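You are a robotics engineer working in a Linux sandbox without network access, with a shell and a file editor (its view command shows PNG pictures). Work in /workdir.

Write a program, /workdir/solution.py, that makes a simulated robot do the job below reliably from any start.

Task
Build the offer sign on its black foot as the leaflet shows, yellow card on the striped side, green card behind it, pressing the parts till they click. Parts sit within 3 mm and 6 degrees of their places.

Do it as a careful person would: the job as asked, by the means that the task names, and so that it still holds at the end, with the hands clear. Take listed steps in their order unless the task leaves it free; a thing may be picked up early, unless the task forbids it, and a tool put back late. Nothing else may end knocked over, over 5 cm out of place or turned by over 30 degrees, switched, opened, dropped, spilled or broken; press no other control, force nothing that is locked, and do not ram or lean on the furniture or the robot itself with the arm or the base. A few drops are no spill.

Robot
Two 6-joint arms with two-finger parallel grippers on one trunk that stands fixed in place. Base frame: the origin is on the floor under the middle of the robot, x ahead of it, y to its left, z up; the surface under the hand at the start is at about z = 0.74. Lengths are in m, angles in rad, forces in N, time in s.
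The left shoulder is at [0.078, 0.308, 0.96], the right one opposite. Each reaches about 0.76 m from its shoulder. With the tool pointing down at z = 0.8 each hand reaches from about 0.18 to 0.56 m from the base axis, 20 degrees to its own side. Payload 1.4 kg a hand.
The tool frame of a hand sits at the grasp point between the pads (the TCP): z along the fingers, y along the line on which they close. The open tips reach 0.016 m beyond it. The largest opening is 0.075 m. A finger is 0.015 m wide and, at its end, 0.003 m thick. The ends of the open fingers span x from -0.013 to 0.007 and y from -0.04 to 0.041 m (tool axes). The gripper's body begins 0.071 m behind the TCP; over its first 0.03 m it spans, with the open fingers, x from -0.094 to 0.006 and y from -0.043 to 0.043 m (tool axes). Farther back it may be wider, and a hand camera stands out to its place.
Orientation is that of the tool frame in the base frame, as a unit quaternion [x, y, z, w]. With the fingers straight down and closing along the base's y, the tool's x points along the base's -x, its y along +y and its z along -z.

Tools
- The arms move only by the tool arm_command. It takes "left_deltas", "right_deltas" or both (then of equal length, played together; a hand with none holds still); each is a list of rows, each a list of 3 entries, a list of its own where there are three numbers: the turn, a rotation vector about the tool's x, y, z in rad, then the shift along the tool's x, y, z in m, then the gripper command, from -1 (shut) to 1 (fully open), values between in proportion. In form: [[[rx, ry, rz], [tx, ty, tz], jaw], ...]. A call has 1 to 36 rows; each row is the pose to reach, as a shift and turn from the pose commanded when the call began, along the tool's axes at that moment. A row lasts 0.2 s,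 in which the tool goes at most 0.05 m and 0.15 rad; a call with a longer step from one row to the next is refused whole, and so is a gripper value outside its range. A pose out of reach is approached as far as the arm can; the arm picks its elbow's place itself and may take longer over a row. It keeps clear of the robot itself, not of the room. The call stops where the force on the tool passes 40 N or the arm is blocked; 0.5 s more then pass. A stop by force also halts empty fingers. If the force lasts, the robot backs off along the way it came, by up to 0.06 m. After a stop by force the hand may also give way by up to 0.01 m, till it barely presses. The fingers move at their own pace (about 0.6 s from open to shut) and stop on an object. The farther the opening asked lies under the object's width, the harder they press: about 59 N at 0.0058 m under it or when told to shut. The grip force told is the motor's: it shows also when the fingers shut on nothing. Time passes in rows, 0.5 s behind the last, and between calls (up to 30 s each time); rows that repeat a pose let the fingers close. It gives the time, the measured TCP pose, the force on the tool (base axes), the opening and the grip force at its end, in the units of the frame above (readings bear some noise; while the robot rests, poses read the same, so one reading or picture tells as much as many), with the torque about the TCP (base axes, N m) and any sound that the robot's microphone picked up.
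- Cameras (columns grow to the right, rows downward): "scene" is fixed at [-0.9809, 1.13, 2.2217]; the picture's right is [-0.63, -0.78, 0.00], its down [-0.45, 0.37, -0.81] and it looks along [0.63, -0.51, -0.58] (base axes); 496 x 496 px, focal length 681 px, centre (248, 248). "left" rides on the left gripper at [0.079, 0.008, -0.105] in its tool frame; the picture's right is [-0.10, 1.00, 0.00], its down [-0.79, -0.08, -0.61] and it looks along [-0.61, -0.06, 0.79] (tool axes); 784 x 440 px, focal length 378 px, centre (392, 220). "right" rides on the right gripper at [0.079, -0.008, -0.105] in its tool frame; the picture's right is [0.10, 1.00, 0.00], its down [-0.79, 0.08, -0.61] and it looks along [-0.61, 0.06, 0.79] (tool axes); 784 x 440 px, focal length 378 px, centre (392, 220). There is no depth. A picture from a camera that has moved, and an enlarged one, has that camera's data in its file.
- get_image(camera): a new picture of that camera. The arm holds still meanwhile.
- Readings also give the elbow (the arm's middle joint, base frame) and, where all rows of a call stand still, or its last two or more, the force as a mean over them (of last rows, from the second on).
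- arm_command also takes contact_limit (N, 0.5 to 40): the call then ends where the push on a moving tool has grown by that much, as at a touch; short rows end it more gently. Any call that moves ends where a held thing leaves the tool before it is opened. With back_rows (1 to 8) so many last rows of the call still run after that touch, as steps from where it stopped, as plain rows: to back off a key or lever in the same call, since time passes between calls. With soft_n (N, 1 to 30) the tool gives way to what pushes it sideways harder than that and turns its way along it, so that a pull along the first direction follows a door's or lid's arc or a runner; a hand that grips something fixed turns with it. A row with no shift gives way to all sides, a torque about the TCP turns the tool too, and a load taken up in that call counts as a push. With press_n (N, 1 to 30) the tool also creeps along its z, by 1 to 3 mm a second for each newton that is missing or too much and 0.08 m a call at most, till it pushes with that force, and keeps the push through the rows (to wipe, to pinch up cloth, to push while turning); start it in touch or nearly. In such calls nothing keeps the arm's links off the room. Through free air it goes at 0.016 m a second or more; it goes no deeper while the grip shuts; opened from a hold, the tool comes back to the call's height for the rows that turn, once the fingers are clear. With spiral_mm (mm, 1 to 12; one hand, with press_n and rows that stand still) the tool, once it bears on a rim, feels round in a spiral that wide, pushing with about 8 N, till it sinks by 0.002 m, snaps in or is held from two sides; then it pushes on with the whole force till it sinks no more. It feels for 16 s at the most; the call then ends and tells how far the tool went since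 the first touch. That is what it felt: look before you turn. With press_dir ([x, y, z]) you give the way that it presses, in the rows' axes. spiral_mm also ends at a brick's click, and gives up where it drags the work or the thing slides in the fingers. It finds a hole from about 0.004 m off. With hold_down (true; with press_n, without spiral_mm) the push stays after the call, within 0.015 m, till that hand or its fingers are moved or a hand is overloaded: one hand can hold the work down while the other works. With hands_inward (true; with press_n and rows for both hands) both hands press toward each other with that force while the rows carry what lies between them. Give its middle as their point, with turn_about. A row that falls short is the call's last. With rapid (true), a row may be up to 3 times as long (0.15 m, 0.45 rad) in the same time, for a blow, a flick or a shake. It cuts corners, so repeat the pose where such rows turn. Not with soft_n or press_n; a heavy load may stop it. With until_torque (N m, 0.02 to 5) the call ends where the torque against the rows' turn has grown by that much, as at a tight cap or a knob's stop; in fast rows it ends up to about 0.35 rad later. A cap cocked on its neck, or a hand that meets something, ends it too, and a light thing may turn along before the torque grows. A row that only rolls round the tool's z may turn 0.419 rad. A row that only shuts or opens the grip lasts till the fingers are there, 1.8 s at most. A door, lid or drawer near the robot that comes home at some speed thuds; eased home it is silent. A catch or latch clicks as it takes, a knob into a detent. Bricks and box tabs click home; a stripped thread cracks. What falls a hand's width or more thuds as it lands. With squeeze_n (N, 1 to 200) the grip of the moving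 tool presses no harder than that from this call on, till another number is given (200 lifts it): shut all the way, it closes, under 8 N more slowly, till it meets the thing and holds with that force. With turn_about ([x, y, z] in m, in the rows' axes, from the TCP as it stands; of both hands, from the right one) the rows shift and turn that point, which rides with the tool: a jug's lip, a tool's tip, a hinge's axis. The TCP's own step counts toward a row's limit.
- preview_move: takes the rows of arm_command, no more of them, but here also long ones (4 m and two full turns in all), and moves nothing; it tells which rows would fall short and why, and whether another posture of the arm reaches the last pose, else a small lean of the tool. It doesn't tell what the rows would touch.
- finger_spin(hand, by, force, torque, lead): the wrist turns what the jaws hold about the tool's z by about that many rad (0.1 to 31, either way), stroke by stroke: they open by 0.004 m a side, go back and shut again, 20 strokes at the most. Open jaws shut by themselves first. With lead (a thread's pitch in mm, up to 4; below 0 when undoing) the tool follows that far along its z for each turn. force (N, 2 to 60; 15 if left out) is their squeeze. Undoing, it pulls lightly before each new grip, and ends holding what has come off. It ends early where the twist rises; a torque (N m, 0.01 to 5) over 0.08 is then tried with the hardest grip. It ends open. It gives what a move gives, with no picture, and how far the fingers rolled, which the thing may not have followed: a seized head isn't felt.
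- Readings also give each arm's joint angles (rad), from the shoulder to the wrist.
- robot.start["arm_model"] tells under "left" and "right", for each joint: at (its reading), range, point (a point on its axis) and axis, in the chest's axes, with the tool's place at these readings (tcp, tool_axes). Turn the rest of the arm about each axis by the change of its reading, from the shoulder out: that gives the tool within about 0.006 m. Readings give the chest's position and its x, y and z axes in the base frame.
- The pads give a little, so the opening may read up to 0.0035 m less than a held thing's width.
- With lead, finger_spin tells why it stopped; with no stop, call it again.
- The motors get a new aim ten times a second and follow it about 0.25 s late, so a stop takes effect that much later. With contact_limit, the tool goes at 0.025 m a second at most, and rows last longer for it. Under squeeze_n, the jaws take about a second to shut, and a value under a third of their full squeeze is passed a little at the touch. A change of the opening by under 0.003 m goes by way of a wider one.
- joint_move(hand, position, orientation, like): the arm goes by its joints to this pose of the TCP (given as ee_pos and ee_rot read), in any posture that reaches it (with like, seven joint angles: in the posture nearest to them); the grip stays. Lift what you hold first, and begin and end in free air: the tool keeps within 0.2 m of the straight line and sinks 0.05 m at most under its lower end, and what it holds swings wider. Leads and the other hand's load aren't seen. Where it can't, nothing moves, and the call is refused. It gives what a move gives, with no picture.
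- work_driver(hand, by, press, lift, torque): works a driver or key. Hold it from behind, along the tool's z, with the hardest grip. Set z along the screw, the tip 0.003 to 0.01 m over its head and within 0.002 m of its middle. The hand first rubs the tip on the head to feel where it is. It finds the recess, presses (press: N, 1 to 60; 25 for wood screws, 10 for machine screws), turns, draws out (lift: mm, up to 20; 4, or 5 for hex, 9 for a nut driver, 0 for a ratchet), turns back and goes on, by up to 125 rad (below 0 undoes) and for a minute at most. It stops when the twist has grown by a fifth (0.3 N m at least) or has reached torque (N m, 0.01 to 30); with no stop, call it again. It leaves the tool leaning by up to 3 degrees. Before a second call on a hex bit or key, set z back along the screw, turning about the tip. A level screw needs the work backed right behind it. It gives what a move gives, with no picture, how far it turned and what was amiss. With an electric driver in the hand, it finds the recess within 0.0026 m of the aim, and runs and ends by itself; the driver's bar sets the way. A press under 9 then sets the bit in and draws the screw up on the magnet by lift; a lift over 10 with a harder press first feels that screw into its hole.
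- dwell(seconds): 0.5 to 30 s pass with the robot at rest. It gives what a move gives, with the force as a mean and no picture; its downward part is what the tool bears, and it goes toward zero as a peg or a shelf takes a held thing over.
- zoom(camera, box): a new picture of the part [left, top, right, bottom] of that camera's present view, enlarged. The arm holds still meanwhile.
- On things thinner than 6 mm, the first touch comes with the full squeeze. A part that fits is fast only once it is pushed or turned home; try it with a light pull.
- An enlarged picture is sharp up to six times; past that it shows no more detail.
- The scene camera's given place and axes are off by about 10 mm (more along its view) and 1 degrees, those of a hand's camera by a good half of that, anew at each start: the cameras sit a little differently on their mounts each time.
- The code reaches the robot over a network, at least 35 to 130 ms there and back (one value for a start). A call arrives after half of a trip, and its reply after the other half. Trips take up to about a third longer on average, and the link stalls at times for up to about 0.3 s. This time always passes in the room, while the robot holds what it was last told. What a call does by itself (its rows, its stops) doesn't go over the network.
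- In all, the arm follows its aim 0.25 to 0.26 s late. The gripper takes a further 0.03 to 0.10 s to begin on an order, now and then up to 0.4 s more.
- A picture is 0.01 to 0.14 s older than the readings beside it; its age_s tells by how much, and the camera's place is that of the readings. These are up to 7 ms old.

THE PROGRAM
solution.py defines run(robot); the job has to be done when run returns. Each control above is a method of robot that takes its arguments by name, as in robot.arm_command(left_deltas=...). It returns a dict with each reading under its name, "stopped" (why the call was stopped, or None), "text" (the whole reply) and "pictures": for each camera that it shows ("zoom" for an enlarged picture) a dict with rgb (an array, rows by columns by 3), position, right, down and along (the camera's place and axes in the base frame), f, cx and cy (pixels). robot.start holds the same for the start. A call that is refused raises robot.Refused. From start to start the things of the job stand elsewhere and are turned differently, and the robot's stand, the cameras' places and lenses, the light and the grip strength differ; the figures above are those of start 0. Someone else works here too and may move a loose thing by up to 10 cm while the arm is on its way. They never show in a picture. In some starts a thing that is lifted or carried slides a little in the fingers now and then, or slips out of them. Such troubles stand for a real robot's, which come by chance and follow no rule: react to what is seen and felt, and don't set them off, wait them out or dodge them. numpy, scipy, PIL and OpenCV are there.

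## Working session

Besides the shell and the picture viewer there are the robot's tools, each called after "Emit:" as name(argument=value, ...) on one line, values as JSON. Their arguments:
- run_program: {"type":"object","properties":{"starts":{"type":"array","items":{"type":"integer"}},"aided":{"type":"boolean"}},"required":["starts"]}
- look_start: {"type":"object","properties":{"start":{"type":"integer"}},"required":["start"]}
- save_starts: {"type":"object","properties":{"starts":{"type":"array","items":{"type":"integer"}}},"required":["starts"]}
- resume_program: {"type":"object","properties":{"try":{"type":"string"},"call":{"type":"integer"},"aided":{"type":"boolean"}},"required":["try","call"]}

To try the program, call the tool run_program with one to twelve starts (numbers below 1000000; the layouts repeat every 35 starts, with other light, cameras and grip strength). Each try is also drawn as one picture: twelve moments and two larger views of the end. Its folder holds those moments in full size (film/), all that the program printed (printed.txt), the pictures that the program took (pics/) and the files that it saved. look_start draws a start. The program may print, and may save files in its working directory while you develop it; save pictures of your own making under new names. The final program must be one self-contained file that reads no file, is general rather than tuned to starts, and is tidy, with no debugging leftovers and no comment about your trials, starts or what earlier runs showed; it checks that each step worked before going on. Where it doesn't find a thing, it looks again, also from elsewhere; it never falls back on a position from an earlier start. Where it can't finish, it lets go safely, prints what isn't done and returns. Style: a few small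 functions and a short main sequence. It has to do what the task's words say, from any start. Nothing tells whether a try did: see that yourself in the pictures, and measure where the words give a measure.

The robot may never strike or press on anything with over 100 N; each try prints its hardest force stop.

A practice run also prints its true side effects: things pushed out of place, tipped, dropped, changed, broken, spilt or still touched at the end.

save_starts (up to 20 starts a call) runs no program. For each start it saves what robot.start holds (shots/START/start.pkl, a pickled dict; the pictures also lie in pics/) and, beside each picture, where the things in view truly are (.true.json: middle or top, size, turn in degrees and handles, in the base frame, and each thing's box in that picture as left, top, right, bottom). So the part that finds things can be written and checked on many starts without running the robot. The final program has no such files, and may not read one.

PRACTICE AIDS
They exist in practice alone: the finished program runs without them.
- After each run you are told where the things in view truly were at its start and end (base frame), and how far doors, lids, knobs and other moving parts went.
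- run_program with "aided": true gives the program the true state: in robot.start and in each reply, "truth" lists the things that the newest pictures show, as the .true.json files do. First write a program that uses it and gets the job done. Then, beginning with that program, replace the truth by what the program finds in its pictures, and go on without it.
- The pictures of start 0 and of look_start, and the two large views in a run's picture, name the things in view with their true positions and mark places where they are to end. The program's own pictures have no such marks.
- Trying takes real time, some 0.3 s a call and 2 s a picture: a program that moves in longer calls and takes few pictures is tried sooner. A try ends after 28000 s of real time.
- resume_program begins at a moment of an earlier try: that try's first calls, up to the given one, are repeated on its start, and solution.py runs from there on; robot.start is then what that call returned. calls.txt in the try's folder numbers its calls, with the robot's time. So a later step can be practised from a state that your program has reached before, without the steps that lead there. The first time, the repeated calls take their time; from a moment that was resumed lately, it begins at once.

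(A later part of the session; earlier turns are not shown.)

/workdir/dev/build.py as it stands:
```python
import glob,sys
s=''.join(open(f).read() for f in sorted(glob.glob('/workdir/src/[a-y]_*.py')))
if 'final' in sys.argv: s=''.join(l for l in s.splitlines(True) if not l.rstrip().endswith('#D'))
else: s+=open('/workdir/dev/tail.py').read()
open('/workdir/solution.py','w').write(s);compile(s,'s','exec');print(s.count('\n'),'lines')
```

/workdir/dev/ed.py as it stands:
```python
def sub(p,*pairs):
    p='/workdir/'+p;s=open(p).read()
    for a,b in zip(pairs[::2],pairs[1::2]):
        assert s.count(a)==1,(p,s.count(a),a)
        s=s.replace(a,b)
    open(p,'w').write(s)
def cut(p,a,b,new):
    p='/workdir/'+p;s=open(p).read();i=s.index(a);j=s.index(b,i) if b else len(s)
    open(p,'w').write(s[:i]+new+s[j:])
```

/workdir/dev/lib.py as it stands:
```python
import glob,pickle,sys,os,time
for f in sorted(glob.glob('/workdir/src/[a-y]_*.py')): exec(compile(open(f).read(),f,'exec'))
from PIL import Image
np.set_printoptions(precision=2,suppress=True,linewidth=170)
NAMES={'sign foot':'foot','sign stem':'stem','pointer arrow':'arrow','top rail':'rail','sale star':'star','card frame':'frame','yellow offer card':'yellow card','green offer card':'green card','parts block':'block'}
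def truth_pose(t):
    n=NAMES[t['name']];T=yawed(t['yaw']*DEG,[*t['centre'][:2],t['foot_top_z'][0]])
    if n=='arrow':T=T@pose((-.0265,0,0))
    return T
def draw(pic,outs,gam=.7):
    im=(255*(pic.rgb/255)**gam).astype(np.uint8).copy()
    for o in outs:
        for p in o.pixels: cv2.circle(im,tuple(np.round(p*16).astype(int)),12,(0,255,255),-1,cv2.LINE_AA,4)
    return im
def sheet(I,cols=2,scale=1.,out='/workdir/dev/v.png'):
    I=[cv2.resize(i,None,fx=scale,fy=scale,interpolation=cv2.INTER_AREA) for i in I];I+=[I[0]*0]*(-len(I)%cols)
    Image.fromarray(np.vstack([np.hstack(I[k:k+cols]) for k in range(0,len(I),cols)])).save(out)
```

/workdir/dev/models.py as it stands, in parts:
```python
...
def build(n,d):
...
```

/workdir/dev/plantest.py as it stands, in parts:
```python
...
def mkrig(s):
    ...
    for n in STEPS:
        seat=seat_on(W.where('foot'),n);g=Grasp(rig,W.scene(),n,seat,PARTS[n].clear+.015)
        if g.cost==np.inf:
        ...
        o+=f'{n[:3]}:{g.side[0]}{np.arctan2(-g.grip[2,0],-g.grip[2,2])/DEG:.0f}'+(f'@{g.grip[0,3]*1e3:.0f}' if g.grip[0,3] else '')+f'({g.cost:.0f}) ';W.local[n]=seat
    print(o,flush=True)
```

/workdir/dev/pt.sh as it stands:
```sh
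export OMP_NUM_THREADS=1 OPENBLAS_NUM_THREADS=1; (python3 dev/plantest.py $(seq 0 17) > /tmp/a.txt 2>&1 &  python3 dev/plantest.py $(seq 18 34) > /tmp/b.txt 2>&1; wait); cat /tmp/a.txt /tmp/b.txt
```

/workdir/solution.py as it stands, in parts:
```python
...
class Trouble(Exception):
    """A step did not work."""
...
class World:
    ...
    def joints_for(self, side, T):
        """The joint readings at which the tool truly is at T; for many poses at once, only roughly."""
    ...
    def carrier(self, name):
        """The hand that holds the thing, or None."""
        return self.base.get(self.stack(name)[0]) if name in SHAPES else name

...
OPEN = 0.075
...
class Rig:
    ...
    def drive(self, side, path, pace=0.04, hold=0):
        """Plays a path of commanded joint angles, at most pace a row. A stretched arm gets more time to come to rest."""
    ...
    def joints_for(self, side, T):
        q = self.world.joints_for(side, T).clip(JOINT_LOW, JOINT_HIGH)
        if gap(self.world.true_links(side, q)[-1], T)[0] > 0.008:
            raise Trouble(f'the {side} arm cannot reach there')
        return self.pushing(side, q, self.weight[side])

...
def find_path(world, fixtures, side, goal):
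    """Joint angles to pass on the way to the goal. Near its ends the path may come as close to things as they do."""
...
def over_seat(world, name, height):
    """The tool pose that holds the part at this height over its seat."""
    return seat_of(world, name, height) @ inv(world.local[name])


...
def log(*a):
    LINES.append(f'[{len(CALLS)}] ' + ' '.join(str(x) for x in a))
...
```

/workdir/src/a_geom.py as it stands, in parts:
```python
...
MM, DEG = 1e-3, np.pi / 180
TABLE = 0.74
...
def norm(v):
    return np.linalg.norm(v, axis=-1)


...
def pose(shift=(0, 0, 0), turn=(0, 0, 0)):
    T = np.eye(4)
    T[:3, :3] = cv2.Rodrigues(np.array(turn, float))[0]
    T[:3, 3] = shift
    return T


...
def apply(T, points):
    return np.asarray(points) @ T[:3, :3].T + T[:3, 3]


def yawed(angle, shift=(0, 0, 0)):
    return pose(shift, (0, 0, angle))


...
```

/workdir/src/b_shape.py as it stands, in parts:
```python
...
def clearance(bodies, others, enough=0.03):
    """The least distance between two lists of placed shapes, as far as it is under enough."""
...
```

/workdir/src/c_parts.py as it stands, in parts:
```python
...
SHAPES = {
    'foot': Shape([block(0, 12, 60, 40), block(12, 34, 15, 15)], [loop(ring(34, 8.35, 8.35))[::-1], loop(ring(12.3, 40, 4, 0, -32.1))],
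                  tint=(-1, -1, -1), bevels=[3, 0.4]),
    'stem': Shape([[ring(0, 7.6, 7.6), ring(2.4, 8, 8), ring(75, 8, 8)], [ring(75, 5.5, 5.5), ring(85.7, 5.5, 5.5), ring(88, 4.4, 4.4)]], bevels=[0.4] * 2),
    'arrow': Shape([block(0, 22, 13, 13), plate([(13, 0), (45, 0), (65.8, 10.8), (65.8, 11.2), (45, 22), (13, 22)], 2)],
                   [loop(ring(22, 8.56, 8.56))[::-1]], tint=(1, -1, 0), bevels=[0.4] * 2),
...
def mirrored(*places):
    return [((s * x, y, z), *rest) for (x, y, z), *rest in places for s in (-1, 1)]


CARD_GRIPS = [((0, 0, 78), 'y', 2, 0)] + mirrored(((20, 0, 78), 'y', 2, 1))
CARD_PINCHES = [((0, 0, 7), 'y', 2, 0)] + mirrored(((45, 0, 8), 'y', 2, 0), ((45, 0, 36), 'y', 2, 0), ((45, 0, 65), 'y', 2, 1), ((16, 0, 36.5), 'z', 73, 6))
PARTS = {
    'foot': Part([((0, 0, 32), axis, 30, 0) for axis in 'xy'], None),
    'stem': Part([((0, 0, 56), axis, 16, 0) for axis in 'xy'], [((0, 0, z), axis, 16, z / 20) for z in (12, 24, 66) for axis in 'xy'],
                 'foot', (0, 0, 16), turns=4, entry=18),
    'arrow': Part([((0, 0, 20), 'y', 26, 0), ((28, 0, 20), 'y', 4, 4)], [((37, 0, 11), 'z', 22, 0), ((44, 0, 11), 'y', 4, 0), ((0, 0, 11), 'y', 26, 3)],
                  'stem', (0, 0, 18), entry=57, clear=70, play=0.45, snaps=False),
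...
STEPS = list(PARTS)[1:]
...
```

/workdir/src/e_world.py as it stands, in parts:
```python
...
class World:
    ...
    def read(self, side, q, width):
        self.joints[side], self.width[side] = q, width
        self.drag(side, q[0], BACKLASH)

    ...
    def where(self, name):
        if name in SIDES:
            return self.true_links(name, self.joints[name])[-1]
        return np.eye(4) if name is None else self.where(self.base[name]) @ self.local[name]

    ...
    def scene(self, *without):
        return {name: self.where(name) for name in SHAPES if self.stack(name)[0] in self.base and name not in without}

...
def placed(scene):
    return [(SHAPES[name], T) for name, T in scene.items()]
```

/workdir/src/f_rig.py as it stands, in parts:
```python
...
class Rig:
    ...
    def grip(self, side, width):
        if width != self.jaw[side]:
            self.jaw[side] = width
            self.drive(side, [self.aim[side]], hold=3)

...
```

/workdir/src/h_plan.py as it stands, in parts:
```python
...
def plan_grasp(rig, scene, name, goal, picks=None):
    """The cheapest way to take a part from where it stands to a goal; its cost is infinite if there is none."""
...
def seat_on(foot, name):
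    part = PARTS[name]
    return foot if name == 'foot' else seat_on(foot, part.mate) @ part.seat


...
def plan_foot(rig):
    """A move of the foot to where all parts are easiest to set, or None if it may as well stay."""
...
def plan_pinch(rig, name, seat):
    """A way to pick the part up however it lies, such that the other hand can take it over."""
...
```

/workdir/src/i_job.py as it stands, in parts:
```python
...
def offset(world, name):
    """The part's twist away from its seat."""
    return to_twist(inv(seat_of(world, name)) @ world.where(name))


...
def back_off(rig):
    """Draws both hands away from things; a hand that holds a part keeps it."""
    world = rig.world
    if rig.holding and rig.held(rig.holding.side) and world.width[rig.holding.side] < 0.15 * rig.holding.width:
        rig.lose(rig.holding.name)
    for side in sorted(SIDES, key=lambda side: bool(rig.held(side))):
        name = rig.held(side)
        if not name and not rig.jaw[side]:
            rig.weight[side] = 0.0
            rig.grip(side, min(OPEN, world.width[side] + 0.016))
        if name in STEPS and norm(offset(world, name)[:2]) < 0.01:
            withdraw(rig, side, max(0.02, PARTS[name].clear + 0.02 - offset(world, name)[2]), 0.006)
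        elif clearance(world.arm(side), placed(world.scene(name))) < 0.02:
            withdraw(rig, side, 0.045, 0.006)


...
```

```bash
cd /workdir && cat > /tmp/e.py <<'E'
from ed import *
sub('src/i_job.py',"if name in STEPS and norm(offset(world, name)[:2]) < 0.01:","if name in STEPS and 'foot' in world.base and norm(offset(world, name)[:2]) < 0.01:")
cut('dev/plantest.py',"        seat=seat_on","    print(o,flush","""        seat=seat_on(W.where('foot'),n);g=plan_grasp(rig,W.scene(),n,seat)
        if g.cost>30:
            g=plan_pinch(rig,n,seat);o+=f'*{n}({g.cost:.0f}) '
        else:o+=f'{n[:3]}:{g.side[0]}{np.arctan2(-g.grip[2,0],-g.grip[2,2])/DEG:.0f}'+(f'@{g.grip[0,3]*1e3:.0f}' if g.grip[0,3] else '')+f'({g.cost:.0f}) '
        W.local[n]=seat
""")
E
PYTHONPATH=dev:$PYTHONPATH python3 /tmp/e.py; cat > dev/pinchtest.py <<'E'
__name__='x';exec(open('dev/plantest.py').read())
rnd=np.random.default_rng(int(sys.argv[1]))
for s in map(int,sys.argv[1:]):
    rig=mkrig(s);W=rig.world;m=plan_foot(rig)
    if m:W.local['foot']=m.goal
    for n in STEPS:
        seat=seat_on(W.where('foot'),n);home=W.where(n);o=f'{s} {n[:5]:5} '
        for rep in range(3):
            for _ in range(100):
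                R=pose(turn=(np.pi/2*(rnd.choice([1,-1,2]) if n in('rail','arrow') else rnd.choice([1,-1])),0,0));T=yawed(rnd.uniform(0,7))@R
                T[:3,3]=home[:3,3]+rnd.uniform(0,1)*(seat[:3,3]-home[:3,3])+rnd.normal(0,.05,3)-apply(T,SHAPES[n].centre);T[2,3]+=TABLE-apply(T,SHAPES[n].corners)[:,2].min()
                if clearance([(SHAPES[n],T)],placed(W.scene(n)))>.002 and T[0,3]>.24:break
            W.local[n]=T;t0=time.time();g=plan_grasp(rig,W.scene(),n,seat)
            c=apply(T,SHAPES[n].centre);o+=f'| {c[0]:.2f},{c[1]:.2f} '
            if g.cost<30:o+=f'direct {g.cost:.0f} '
            else:
                g=plan_pinch(rig,n,seat);o+=f'{g.side and g.side[0]} w{(g.width or 0)*1e3:.0f} c{g.cost:.0f} {time.time()-t0:.0f}s '
        print(o,flush=True);W.local[n]=seat
E
export OMP_NUM_THREADS=1 OPENBLAS_NUM_THREADS=1; (timeout 560 python3 dev/pinchtest.py 0 20 > /tmp/a.txt 2>&1 & timeout 560 python3 dev/pinchtest.py 11 29 > /tmp/b.txt 2>&1; wait); cat /tmp/a.txt /tmp/b.txt
```

```text
0 stem  | 0.29,-0.19 l w16 c8 2s | 0.36,-0.18 l w16 c5 2s | 0.50,-0.12 r w16 c9 0s 
0 arrow | 0.44,-0.01 r w26 c39 3s | 0.34,-0.07 l w22 c8 9s | 0.29,-0.07 l w22 c12 13s 
0 frame | 0.53,-0.08 r w12 c13 2s | 0.67,-0.11 None w0 cinf 0s | 0.44,-0.37 r w12 c12 1s 
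0 green | 0.52,-0.10 None w0 cinf 0s | 0.62,-0.13 None w0 cinf 0s | 0.30,-0.16 l w73 c18 3s 
0 yello | 0.55,-0.09 None w0 cinf 0s | 0.60,-0.13 None w0 cinf 0s | 0.55,-0.10 None w0 cinf 0s 
0 rail  | 0.43,-0.16 r w12 c33 7s | 0.46,-0.11 l w12 c6 6s | 0.49,-0.13 r w18 c34 2s 
0 star  | 0.50,-0.07 r w24 c19 4s | 0.41,-0.11 l w24 c7 1s | 0.39,-0.19 l w24 c11 2s 
20 stem  | 0.49,-0.25 r w16 c37 9s | 0.44,-0.10 l w16 c6 2s | 0.54,-0.04 r w16 c8 5s 
20 arrow | 0.31,-0.03 l w4 c8 10s | 0.34,0.10 l w22 c4 10s | 0.31,-0.14 l w4 c10 7s 
20 frame | 0.48,-0.01 l w12 c10 3s | 0.47,-0.00 l w12 c10 3s | 0.48,-0.03 r w12 c12 4s 
20 green | 0.41,0.04 r w73 c44 6s | 0.41,0.01 None w0 cinf 0s | 0.28,-0.15 r w73 c45 12s 
20 yello | 0.51,0.03 r w73 c48 1s | 0.42,0.04 r w73 c44 6s | 0.53,-0.14 None w0 cinf 0s 
20 rail  | 0.40,-0.09 l w18 c6 5s | 0.39,-0.08 l w18 c7 6s | 0.36,-0.09 l w12 c13 5s 
20 star  | 0.43,-0.13 l w24 c8 1s | 0.44,-0.06 l w24 c7 1s | 0.40,-0.13 l w54 c37 12s 
11 stem  | 0.43,-0.35 r w16 c8 1s | 0.35,-0.25 r w16 c5 12s | 0.44,-0.27 r w16 c8 1s 
11 arrow | 0.31,0.04 l w4 c10 1s | 0.28,0.06 l w4 c7 1s | 0.32,-0.02 l w22 c8 8s 
11 frame | 0.51,0.15 l w12 c9 2s | 0.58,-0.02 None w0 cinf 0s | 0.54,-0.08 r w12 c12 1s 
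11 green | 0.30,-0.01 l w73 c17 2s | 0.29,-0.08 l w73 c17 2s | 0.29,-0.02 r w73 c44 9s 
11 yello | 0.25,-0.09 r w73 c46 3s | 0.25,-0.06 r w73 c45 10s | 0.33,-0.07 l w73 c19 2s 
11 rail  | 0.34,-0.29 r w12 c15 1s | 0.47,-0.34 r w12 c13 1s | 0.56,-0.27 None w0 cinf 0s 
11 star  | 0.55,-0.16 None w0 cinf 0s | 0.48,-0.21 r w24 c19 1s | 0.60,-0.22 None w0 cinf 0s 
29 stem  | 0.35,-0.15 l w16 c16 24s | 0.42,-0.15 l w16 c14 19s | 0.43,-0.17 r w16 c37 19s 
29 arrow | 0.36,-0.05 l w4 c7 11s | 0.40,-0.05 r w22 c36 11s | 0.42,-0.13 l w4 c12 8s 
29 frame | 0.55,-0.07 None w0 cinf 0s | 0.56,-0.05 None w0 cinf 0s | 0.53,-0.12 l w12 c12 3s 
29 green | 0.32,0.11 l w73 c19 3s | 0.33,-0.07 l w73 c17 3s | 0.51,-0.12 None w0 cinf 0s 
29 yello | 0.60,0.02 None w0 cinf 0s | 0.59,-0.14 None w0 cinf 0s | 0.48,-0.15 None w0 cinf 0s 
29 rail  | 0.40,-0.22 l w12 c7 5s | 0.45,-0.28 r w12 c35 1s | 0.45,-0.10 l w18 c6 2s 
29 star  | 0.52,-0.09 l w24 c7 2s | 0.52,-0.15 l w24 c9 2s | 0.54,-0.15 None w0 cinf 0s 
```

```bash
cd /workdir && cat > /tmp/e.py <<'E'
from ed import *
sub('src/c_parts.py',"CARD_PINCHES = [((0, 0, 7), 'y', 2, 0)] + mirrored(((45, 0, 8), 'y', 2, 0), ((45, 0, 36), 'y', 2, 0), ((45, 0, 65), 'y', 2, 1), ((16, 0, 36.5), 'z', 73, 6))",
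"CARD_PINCHES = [((0, 0, 7), 'y', 2, 0)] + mirrored(*[((45, 0, z), 'y', 2, z / 60) for z in (8, 36, 65)], *[((x, 0, 36.5), 'z', 73, 5) for x in (14, 38)])")
E
PYTHONPATH=dev:$PYTHONPATH python3 /tmp/e.py; cat > dev/exp6.py <<'E'

plain_bring, DROPPED = bring, set()
def bring(rig, name):
    world, side = rig.world, rig.world.carrier(name)
    rnd = np.random.default_rng([int(abs(rig.robot.start['left_ee_pos'][0]) * 1e4), STEPS.index(name), SEED])
    if name not in DROPPED and name in WHICH and rnd.random() < CHANCE:
        DROPPED.add(name)
        path = [world.joints[side]] + find_path(world, rig.room, side, world.joints_for(side, over_seat(world, name, PARTS[name].clear + 0.014)))
        fine = np.vstack([np.linspace(a, b, int(abs(a - b).max() / 0.05) + 2) for a, b in zip(path, path[1:])])
        rig.drive(side, list(fine[1:2 + int(rnd.uniform(0.05, 0.8) * len(fine))]), 0.03)
        log('NOTE drop', name, world.where(name)[:3, 3])
        rig.grip(side, min(OPEN, world.width[side] + 0.035)); rig.grip(side, 0.0)
        raise Trouble('dropped')
    plain_bring(rig, name)
E
cat > dev/drop.sh <<'E'
# drop.sh seed chance [list]
python3 dev/build.py; (echo "SEED, CHANCE, WHICH = $1, $2, ${3:-STEPS}"; cat dev/exp6.py) >> solution.py
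E
sh dev/drop.sh 1 0.45
```

```text
1725 lines
```

Emit:
run_program(starts=[0,1,2,3,4,30])

```text
start 0: the program ran to its end; ended at 834 s after 466 calls; force stops 0; side effects: none; picture: runs/042_start0/film.png
truly, at the start (base frame, m): sign foot middle [0.512, -0.103, 0.757], turned -85.0 degrees; pointer arrow middle [0.318, -0.083, 0.751], turned -31.0 degrees; green offer card middle [0.465, 0.056, 0.782], turned -94.0 degrees; yellow offer card middle [0.51, 0.053, 0.782], turned -94.0 degrees; sign stem middle [0.348, -0.148, 0.784], turned -128.0 degrees; card frame middle [0.573, 0.049, 0.817], turned -94.0 degrees; top rail middle [0.415, -0.098, 0.75], turned 74.0 degrees; sale star middle [0.378, 0.002, 0.771], turned -163.0 degrees; parts block middle [0.523, 0.052, 0.758], turned -94.0 degrees; number two block middle [0.56, -0.444, 0.756], turned -85.0 degrees; number three block middle [0.632, -0.444, 0.756], turned -91.0 degrees; number nine block middle [0.56, -0.507, 0.756], turned -94.0 degrees
truly, at the end (base frame, m): sign foot middle [0.489, -0.225, 0.757], turned -151.0 degrees; pointer arrow middle [0.466, -0.238, 0.785], turned -151.0 degrees; green offer card middle [0.491, -0.229, 0.892], turned -151.0 degrees; yellow offer card middle [0.487, -0.222, 0.892], turned -151.0 degrees; sign stem middle [0.489, -0.225, 0.8], turned 119.0 degrees; card frame middle [0.489, -0.225, 0.884], turned -151.0 degrees; top rail middle [0.489, -0.225, 0.94], turned 29.0 degrees; sale star middle [0.489, -0.225, 0.973], turned -151.0 degrees; number two block middle [0.56, -0.444, 0.756], turned -85.0 degrees; number nine block middle [0.56, -0.507, 0.756], turned -94.0 degrees; number seven block middle [0.56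, -0.57, 0.756], turned -99.0 degrees

start 1: the program ran to its end; ended at 526 s after 309 calls; force stops 0; side effects: none; picture: runs/042_start1/film.png
truly, at the start (base frame, m): sign foot middle [0.483, -0.098, 0.757], turned -72.0 degrees; pointer arrow middle [0.331, 0.074, 0.751], turned -10.0 degrees; green offer card middle [0.418, 0.062, 0.782], turned -92.0 degrees; yellow offer card middle [0.463, 0.06, 0.782], turned -92.0 degrees; sign stem middle [0.343, -0.074, 0.784], turned -64.0 degrees; card frame middle [0.527, 0.058, 0.817], turned -92.0 degrees; top rail middle [0.51, -0.334, 0.75], turned 10.0 degrees; sale star middle [0.317, -0.258, 0.771], turned 24.0 degrees; parts block middle [0.477, 0.06, 0.758], turned -92.0 degrees
truly, at the end (base frame, m): sign foot middle [0.446, -0.119, 0.757], turned 30.0 degrees; pointer arrow middle [0.469, -0.106, 0.785], turned 30.0 degrees; yellow offer card middle [0.449, -0.122, 0.892], turned -150.0 degrees; sign stem middle [0.446, -0.119, 0.8], turned -150.0 degrees; card frame middle [0.446, -0.119, 0.884], turned -150.0 degrees; top rail middle [0.446, -0.119, 0.94], turned 30.0 degrees; sale star middle [0.446, -0.119, 0.973], turned 30.0 degrees; number two block middle [0.56, -0.444, 0.756], turned -85.0 degrees; number nine block middle [0.56, -0.507, 0.756], turned -94.0 degrees; number seven block middle [0.56, -0.57, 0.756], turned -99.0 degrees

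start 2: the program ran to its end; ended at 1007 s after 545 calls; force stops 0; side effects: none; picture: runs/042_start2/film.png
truly, at the start (base frame, m): sign foot middle [0.509, -0.085, 0.757], turned -93.0 degrees; pointer arrow middle [0.36, 0.028, 0.751], turned 39.0 degrees; green offer card middle [0.447, 0.077, 0.782], turned -92.0 degrees; yellow offer card middle [0.492, 0.075, 0.782], turned -92.0 degrees; sign stem middle [0.425, -0.084, 0.784], turned -119.0 degrees; card frame middle [0.555, 0.073, 0.817], turned -92.0 degrees; top rail middle [0.331, -0.193, 0.75], turned 62.0 degrees; sale star middle [0.408, -0.191, 0.771], turned 133.0 degrees; parts block middle [0.505, 0.075, 0.758], turned -92.0 degrees
truly, at the end (base frame, m): sign foot middle [0.509, -0.084, 0.757], turned -95.0 degrees; pointer arrow middle [0.507, -0.11, 0.785], turned -95.0 degrees; green offer card middle [0.446, 0.046, 0.765], turned -81.0 degrees; yellow offer card middle [0.505, -0.083, 0.892], turned -95.0 degrees; sign stem middle [0.509, -0.084, 0.8], turned 175.0 degrees; card frame middle [0.509, -0.084, 0.884], turned 85.0 degrees; top rail middle [0.509, -0.084, 0.94], turned 84.0 degrees; sale star middle [0.509, -0.084, 0.973], turned -96.0 degrees; number two block middle [0.56, -0.444, 0.756], turned -85.0 degrees; number nine block middle [0.56, -0.507, 0.756], turned -94.0 degrees; number seven block middle [0.56, -0.57, 0.756], turned -99.0 degrees

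start 3: the program ran to its end; ended at 823 s after 387 calls; force stops 0; side effects: none; picture: runs/042_start3/film.png
truly, at the start (base frame, m): sign foot middle [0.471, -0.163, 0.757], turned -15.0 degrees; pointer arrow middle [0.345, -0.09, 0.751], turned 4.0 degrees; green offer card middle [0.43, 0.004, 0.782], turned -95.0 degrees; yellow offer card middle [0.474, 0.0, 0.782], turned -95.0 degrees; sign stem middle [0.344, -0.193, 0.784], turned -91.0 degrees; card frame middle [0.538, -0.006, 0.817], turned -95.0 degrees; top rail middle [0.514, -0.303, 0.75], turned 44.0 degrees; sale star middle [0.308, 0.053, 0.771], turned -124.0 degrees; parts block middle [0.488, -0.001, 0.758], turned -95.0 degrees; number two block middle [0.56, -0.494, 0.756], turned -85.0 degrees
truly, at the end (base frame, m): sign foot middle [0.471, -0.163, 0.757], turned -15.0 degrees; pointer arrow middle [0.496, -0.17, 0.785], turned -15.0 degrees; green offer card middle [0.389, 0.026, 0.756], turned -95.0 degrees; yellow offer card middle [0.471, -0.159, 0.892], turned 165.0 degrees; sign stem middle [0.471, -0.163, 0.8], turned 75.0 degrees; card frame middle [0.471, -0.163, 0.884], turned -15.0 degrees; top rail middle [0.514, -0.303, 0.75], turned 44.0 degrees; sale star middle [0.308, 0.053, 0.771], turned -124.0 degrees; parts block middle [0.488, -0.001, 0.758], turned -95.0 degrees; number two block middle [0.56, -0.494, 0.756], turned -85.0 degrees; number nine block middle [0.56, -0.557, 0.756], turned -94.0 degrees
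CRASH   ~~~~~~~~^^^^^^^^^^^^
  File "solution.py", line 1424, in close_on
    approach(rig, grasp, 0.004 * flat)
    ~~~~~~~~^^^^^^^^^^^^^^^^^^^^^^^^^^
  File "solution.py", line 1407, in approach
    raise Trouble(f'the {name} is not where it was')
<run_path>.Trouble: the yellow card is not where it was

start 4: the program ran to its end; ended at 585 s after 304 calls; force stops 0; side effects: none; picture: runs/042_start4/film.png
truly, at the start (base frame, m): sign foot middle [0.411, 0.039, 0.757], turned 87.0 degrees; pointer arrow middle [0.247, 0.187, 0.751], turned -45.0 degrees; green offer card middle [0.333, 0.227, 0.782], turned -90.0 degrees; yellow offer card middle [0.378, 0.227, 0.782], turned -90.0 degrees; sign stem middle [0.351, -0.082, 0.784], turned -122.0 degrees; card frame middle [0.442, 0.227, 0.817], turned -90.0 degrees; top rail middle [0.361, -0.177, 0.75], turned 124.0 degrees; sale star middle [0.301, 0.082, 0.771], turned -52.0 degrees; parts block middle [0.392, 0.227, 0.758], turned -90.0 degrees; offer sign leaflet middle [0.597, 0.057, 0.873], turned -93.0 degrees; number two block middle [0.51, -0.294, 0.756], turned -85.0 degrees; number nine block middle [0.51, -0.357, 0.756], turned -94.0 degrees
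truly, at the end (base frame, m): sign foot middle [0.411, 0.039, 0.757], turned 87.0 degrees; pointer arrow middle [0.412, 0.065, 0.785], turned 87.0 degrees; green offer card middle [0.316, 0.147, 0.76], turned -86.0 degrees; yellow offer card middle [0.374, 0.227, 0.782], turned -90.0 degrees; sign stem middle [0.411, 0.039, 0.8], turned -93.0 degrees; card frame middle [0.411, 0.039, 0.884], turned -93.0 degrees; top rail middle [0.361, -0.177, 0.75], turned 124.0 degrees; sale star middle [0.297, 0.076, 0.771], turned -44.0 degrees; offer sign leaflet middle [0.597, 0.057, 0.873], turned -93.0 degrees; parts block middle [0.391, 0.227, 0.758], turned -90.0 degrees; number two block middle [0.51, -0.294, 0.756], turned -85.0 degrees
CRASH )
    ~~~~~~~~~~~~^^^^^^^^^^^^^^^^^
  File "solution.py", line 1516, in post_watcher
    watch(rig, name)
    ~~~~~^^^^^^^^^^^
  File "solution.py", line 1505, in watch
    raise Trouble(f'the {thing} is not seen where it should be')
<run_path>.Trouble: the green card is not seen where it should be

start 30: the program ran to its end; ended at 654 s after 382 calls; force stops 0; side effects: none; picture: runs/042_start30/film.png
truly, at the start (base frame, m): sign foot middle [0.384, -0.142, 0.757], turned 69.0 degrees; pointer arrow middle [0.243, 0.053, 0.751], turned -134.0 degrees; green offer card middle [0.385, 0.014, 0.782], turned -85.0 degrees; yellow offer card middle [0.43, 0.018, 0.782], turned -85.0 degrees; sign stem middle [0.388, -0.247, 0.784], turned -97.0 degrees; card frame middle [0.493, 0.023, 0.817], turned -85.0 degrees; top rail middle [0.281, -0.155, 0.75], turned 82.0 degrees; sale star middle [0.402, -0.314, 0.771], turned 10.0 degrees; number two block middle [0.51, -0.494, 0.756], turned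 -85.0 degrees; offer sign leaflet middle [0.641, -0.202, 0.873], turned -90.0 degrees; number nine block middle [0.51, -0.557, 0.756], turned -94.0 degrees; parts block middle [0.443, 0.019, 0.758], turned -85.0 degrees; number six block middle [0.582, -0.557, 0.756], turned -94.0 degrees; number seven block middle [0.51, -0.62, 0.756], turned -99.0 degrees
truly, at the end (base frame, m): sign foot middle [0.414, -0.149, 0.757], turned 179.0 degrees; pointer arrow middle [0.388, -0.149, 0.785], turned 179.0 degrees; green offer card middle [0.413, -0.154, 0.892], turned 179.0 degrees; yellow offer card middle [0.414, -0.146, 0.892], turned -1.0 degrees; sign stem middle [0.414, -0.149, 0.8], turned 89.0 degrees; card frame middle [0.414, -0.149, 0.884], turned -1.0 degrees; top rail middle [0.414, -0.149, 0.94], turned -1.0 degrees; sale star middle [0.414, -0.149, 0.973], turned -1.0 degrees; number two block middle [0.51, -0.494, 0.756], turned -85.0 degrees; number nine block middle [0.51, -0.557, 0.756], turned -94.0 degrees; number seven block middle [0.51, -0.62, 0.756], turned -99.0 degrees; number three block middle [0.582, -0.494, 0.756], turned -91.0 degrees
```

```bash
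cd /workdir; python3 dev/sum.py 6
```

```text
042_start0 | foot@16 3.5r10 footmove | stem@39 1.0r25 
   <53 NOTE drop stem [ 0.371 -0.143  0.798]> 
   <55 TROUBLE stem dropped> | stem@66 1.6r10 x1 | arrow@98 4.2r15 
   <115 NOTE drop arrow [ 0.395 -0.122  0.892]> 
   <116 None ['heard: thud']> 
   <117 TROUBLE arrow dropped> | arrow@127 6.7l103 
   <140 NOTE meeting 5.0 [ 0.345 -0.194  1.083]> | arrow@142 0.5r5 x2 | frame@187 9.1r40 tight0.6@189 
   <202 NOTE drop frame [0.547 0.048 0.813]> 
   <204 TROUBLE frame dropped> | frame@214 8.5r30 x1 | green@250 1.5r30 x1 | yello@291 4.3r50 ~frame@313 x1 | rail@329 1.2r25 x1 | star@365 1.9r30 tight0.8@367 
   <379 NOTE drop star [0.382 0.023 0.839]> 
   <381 TROUBLE star dropped> | star@390 2.6r15 tight0.3@392 
   <420 None ['heard: pop']> x1 | star@425 0.5r30 P9 P14 P20 x0 | rail@447 1.4r45 x0 tight5.7@465 | 466 calls cpu 142
042_start1 | foot@17 3.6r5 footmove | stem@41 1.3r20 x1 | arrow@76 4.4r0 x1 | frame@113 7.3l35 tight2.0@113 x1 | green@157 1.3r25 x1 | yello@200 7.1r55 tight5.7@215 x1 | rail@241 1.3r25 x1 | star@273 3.4r10 tight2.0@275 x1 tight4.2@308 | 309 calls cpu 81
042_start2 | stem@17 1.0r20 x1 | arrow@55 8.2r5 ~arrow@88 x2 | frame@115 8.0l35 tight0.1@115 
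   <133 NOTE drop frame [0.542 0.073 0.83 ]> 
   <135 TROUBLE frame dropped> | frame@152 13.6l-90 
   <167 NOTE meeting 9.6 [0.55  0.059 0.976]> tight0.4@167 ~frame@170 | frame@170 6.3r30 x2 | green@227 6.0r50 
   <244 NOTE drop green card [0.426 0.069 0.905]> 
   <245 None ['heard: thud']> 
   <246 TROUBLE green card dropped> | green@256 11.5l65 x1 | yello@300 9.6l65 
   <315 NOTE drop yellow card [0.496 0.072 0.858]> 
   <317 TROUBLE yellow card dropped> | yello@339 7.1r50 ~frame@367 x2 | rail@395 3.3r35 x1 | star@424 4.0r40 tight2.9@426 
   <441 NOTE drop star [ 0.392 -0.168  0.974]> 
   <442 None ['heard: thud']> 
   <443 TROUBLE star dropped> | star@489 9.5l110 
   <503 NOTE meeting 7.1 [0.326 0.163 1.076]> | star@505 1.4r40 tight1.1@506 x1 tight2.5@544 | 545 calls cpu 257
042_start3 | stem@16 1.3r20 
   <30 NOTE drop stem [ 0.46  -0.167  0.799]> 
   <32 TROUBLE stem dropped> ~stem@41 | stem@41 6.9l-70 
   <56 NOTE meeting 5.4 [0.523 0.029 1.026]> | stem@58 0.1r20 x1 | arrow@93 3.4r10 ~arrow@97 x2 | frame@135 7.9r30 tight1.5@137 x1 | green@171 6.4r25 
   <189 NOTE drop green card [0.44  0.01  0.938]> 
   <190 None ['heard: thud']> 
   <191 TROUBLE green card dropped> | green@204 11.2r-30 
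   <209 TROUBLE green card the green card is not where it was> | green@222 4.6r25 x1 | yello@259 7.5r30 
   <284 TROUBLE yellow card the yellow card is not seen where it should be> | yello@296 12.2r-20 
   <301 TROUBLE yellow card the yellow card is not where it was> | yello@313 11.1l-170 
   <318 TROUBLE yellow card the yellow card is not where it was> | yello@332 11.6r-40 
   <336 TROUBLE yellow card the yellow card is not where it was> | yello@348 13.1l20 
   <352 TROUBLE yellow card the yellow card is not where it was> | yello@366 10.4l-180 
   <370 TROUBLE yellow card the yellow card is not where it was> | yello@383 9.5l170 
   <387 TROUBLE yellow card the yellow card is not where it was> !!<run_path>.Trouble: the yellow card is not where it was | 387 calls cpu 333
042_start30 | foot@16 3.4r10 footmove | stem@39 0.9r25 
   <54 NOTE drop stem [ 0.381 -0.25   0.783]> 
   <56 TROUBLE stem dropped> | stem@69 5.5r-90 
   <82 NOTE meeting 4.5 [ 0.467 -0.033  1.11 ]> | stem@84 0.9l30 ~foot@109 x1 | arrow@122 5.8r-5 x3 | frame@192 8.0r25 tight0.6@194 x1 | green@223 3.1r25 x1 | yello@266 7.7l60 x1 | rail@316 3.2r10 x1 | star@347 2.0r30 tight2.5@349 x1 tight3.2@381 | 382 calls cpu 117
042_start4 | stem@16 1.2l15 
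   <32 NOTE drop stem [0.417 0.037 0.791]> 
   <34 TROUBLE stem dropped> | stem@50 6.5r140 
   <64 NOTE meeting 5.7 [ 0.414 -0.012  1.082]> | stem@66 0.8l45 x1 | arrow@106 8.9l-10 
   <121 NOTE drop arrow [0.323 0.088 0.887]> 
   <122 None ['heard: thud']> 
   <123 TROUBLE arrow dropped> | arrow@134 4.0r15 x1 | frame@185 4.7l25 tight1.6@185 ~frame@203 x1 | green@224 3.0r40 ~green@228 
   <241 NOTE drop green card [0.297 0.159 0.894]> 
   <242 None ['heard: thud']> 
   <243 TROUBLE green card dropped> tight0.3@248 
   <253 TROUBLE green card the green card is not seen where it should be> 
   <263 TROUBLE green card the green card is not seen where it should be> 
   <273 TROUBLE green card the green card is not seen where it should be> 
   <283 TROUBLE green card the green card is not seen where it should be> 
   <293 TROUBLE green card the green card is not seen where it should be> 
   <304 TROUBLE green card the green card is not seen where it should be> !!<run_path>.Trouble: the green card is not seen where it should be | 304 calls cpu 138
```

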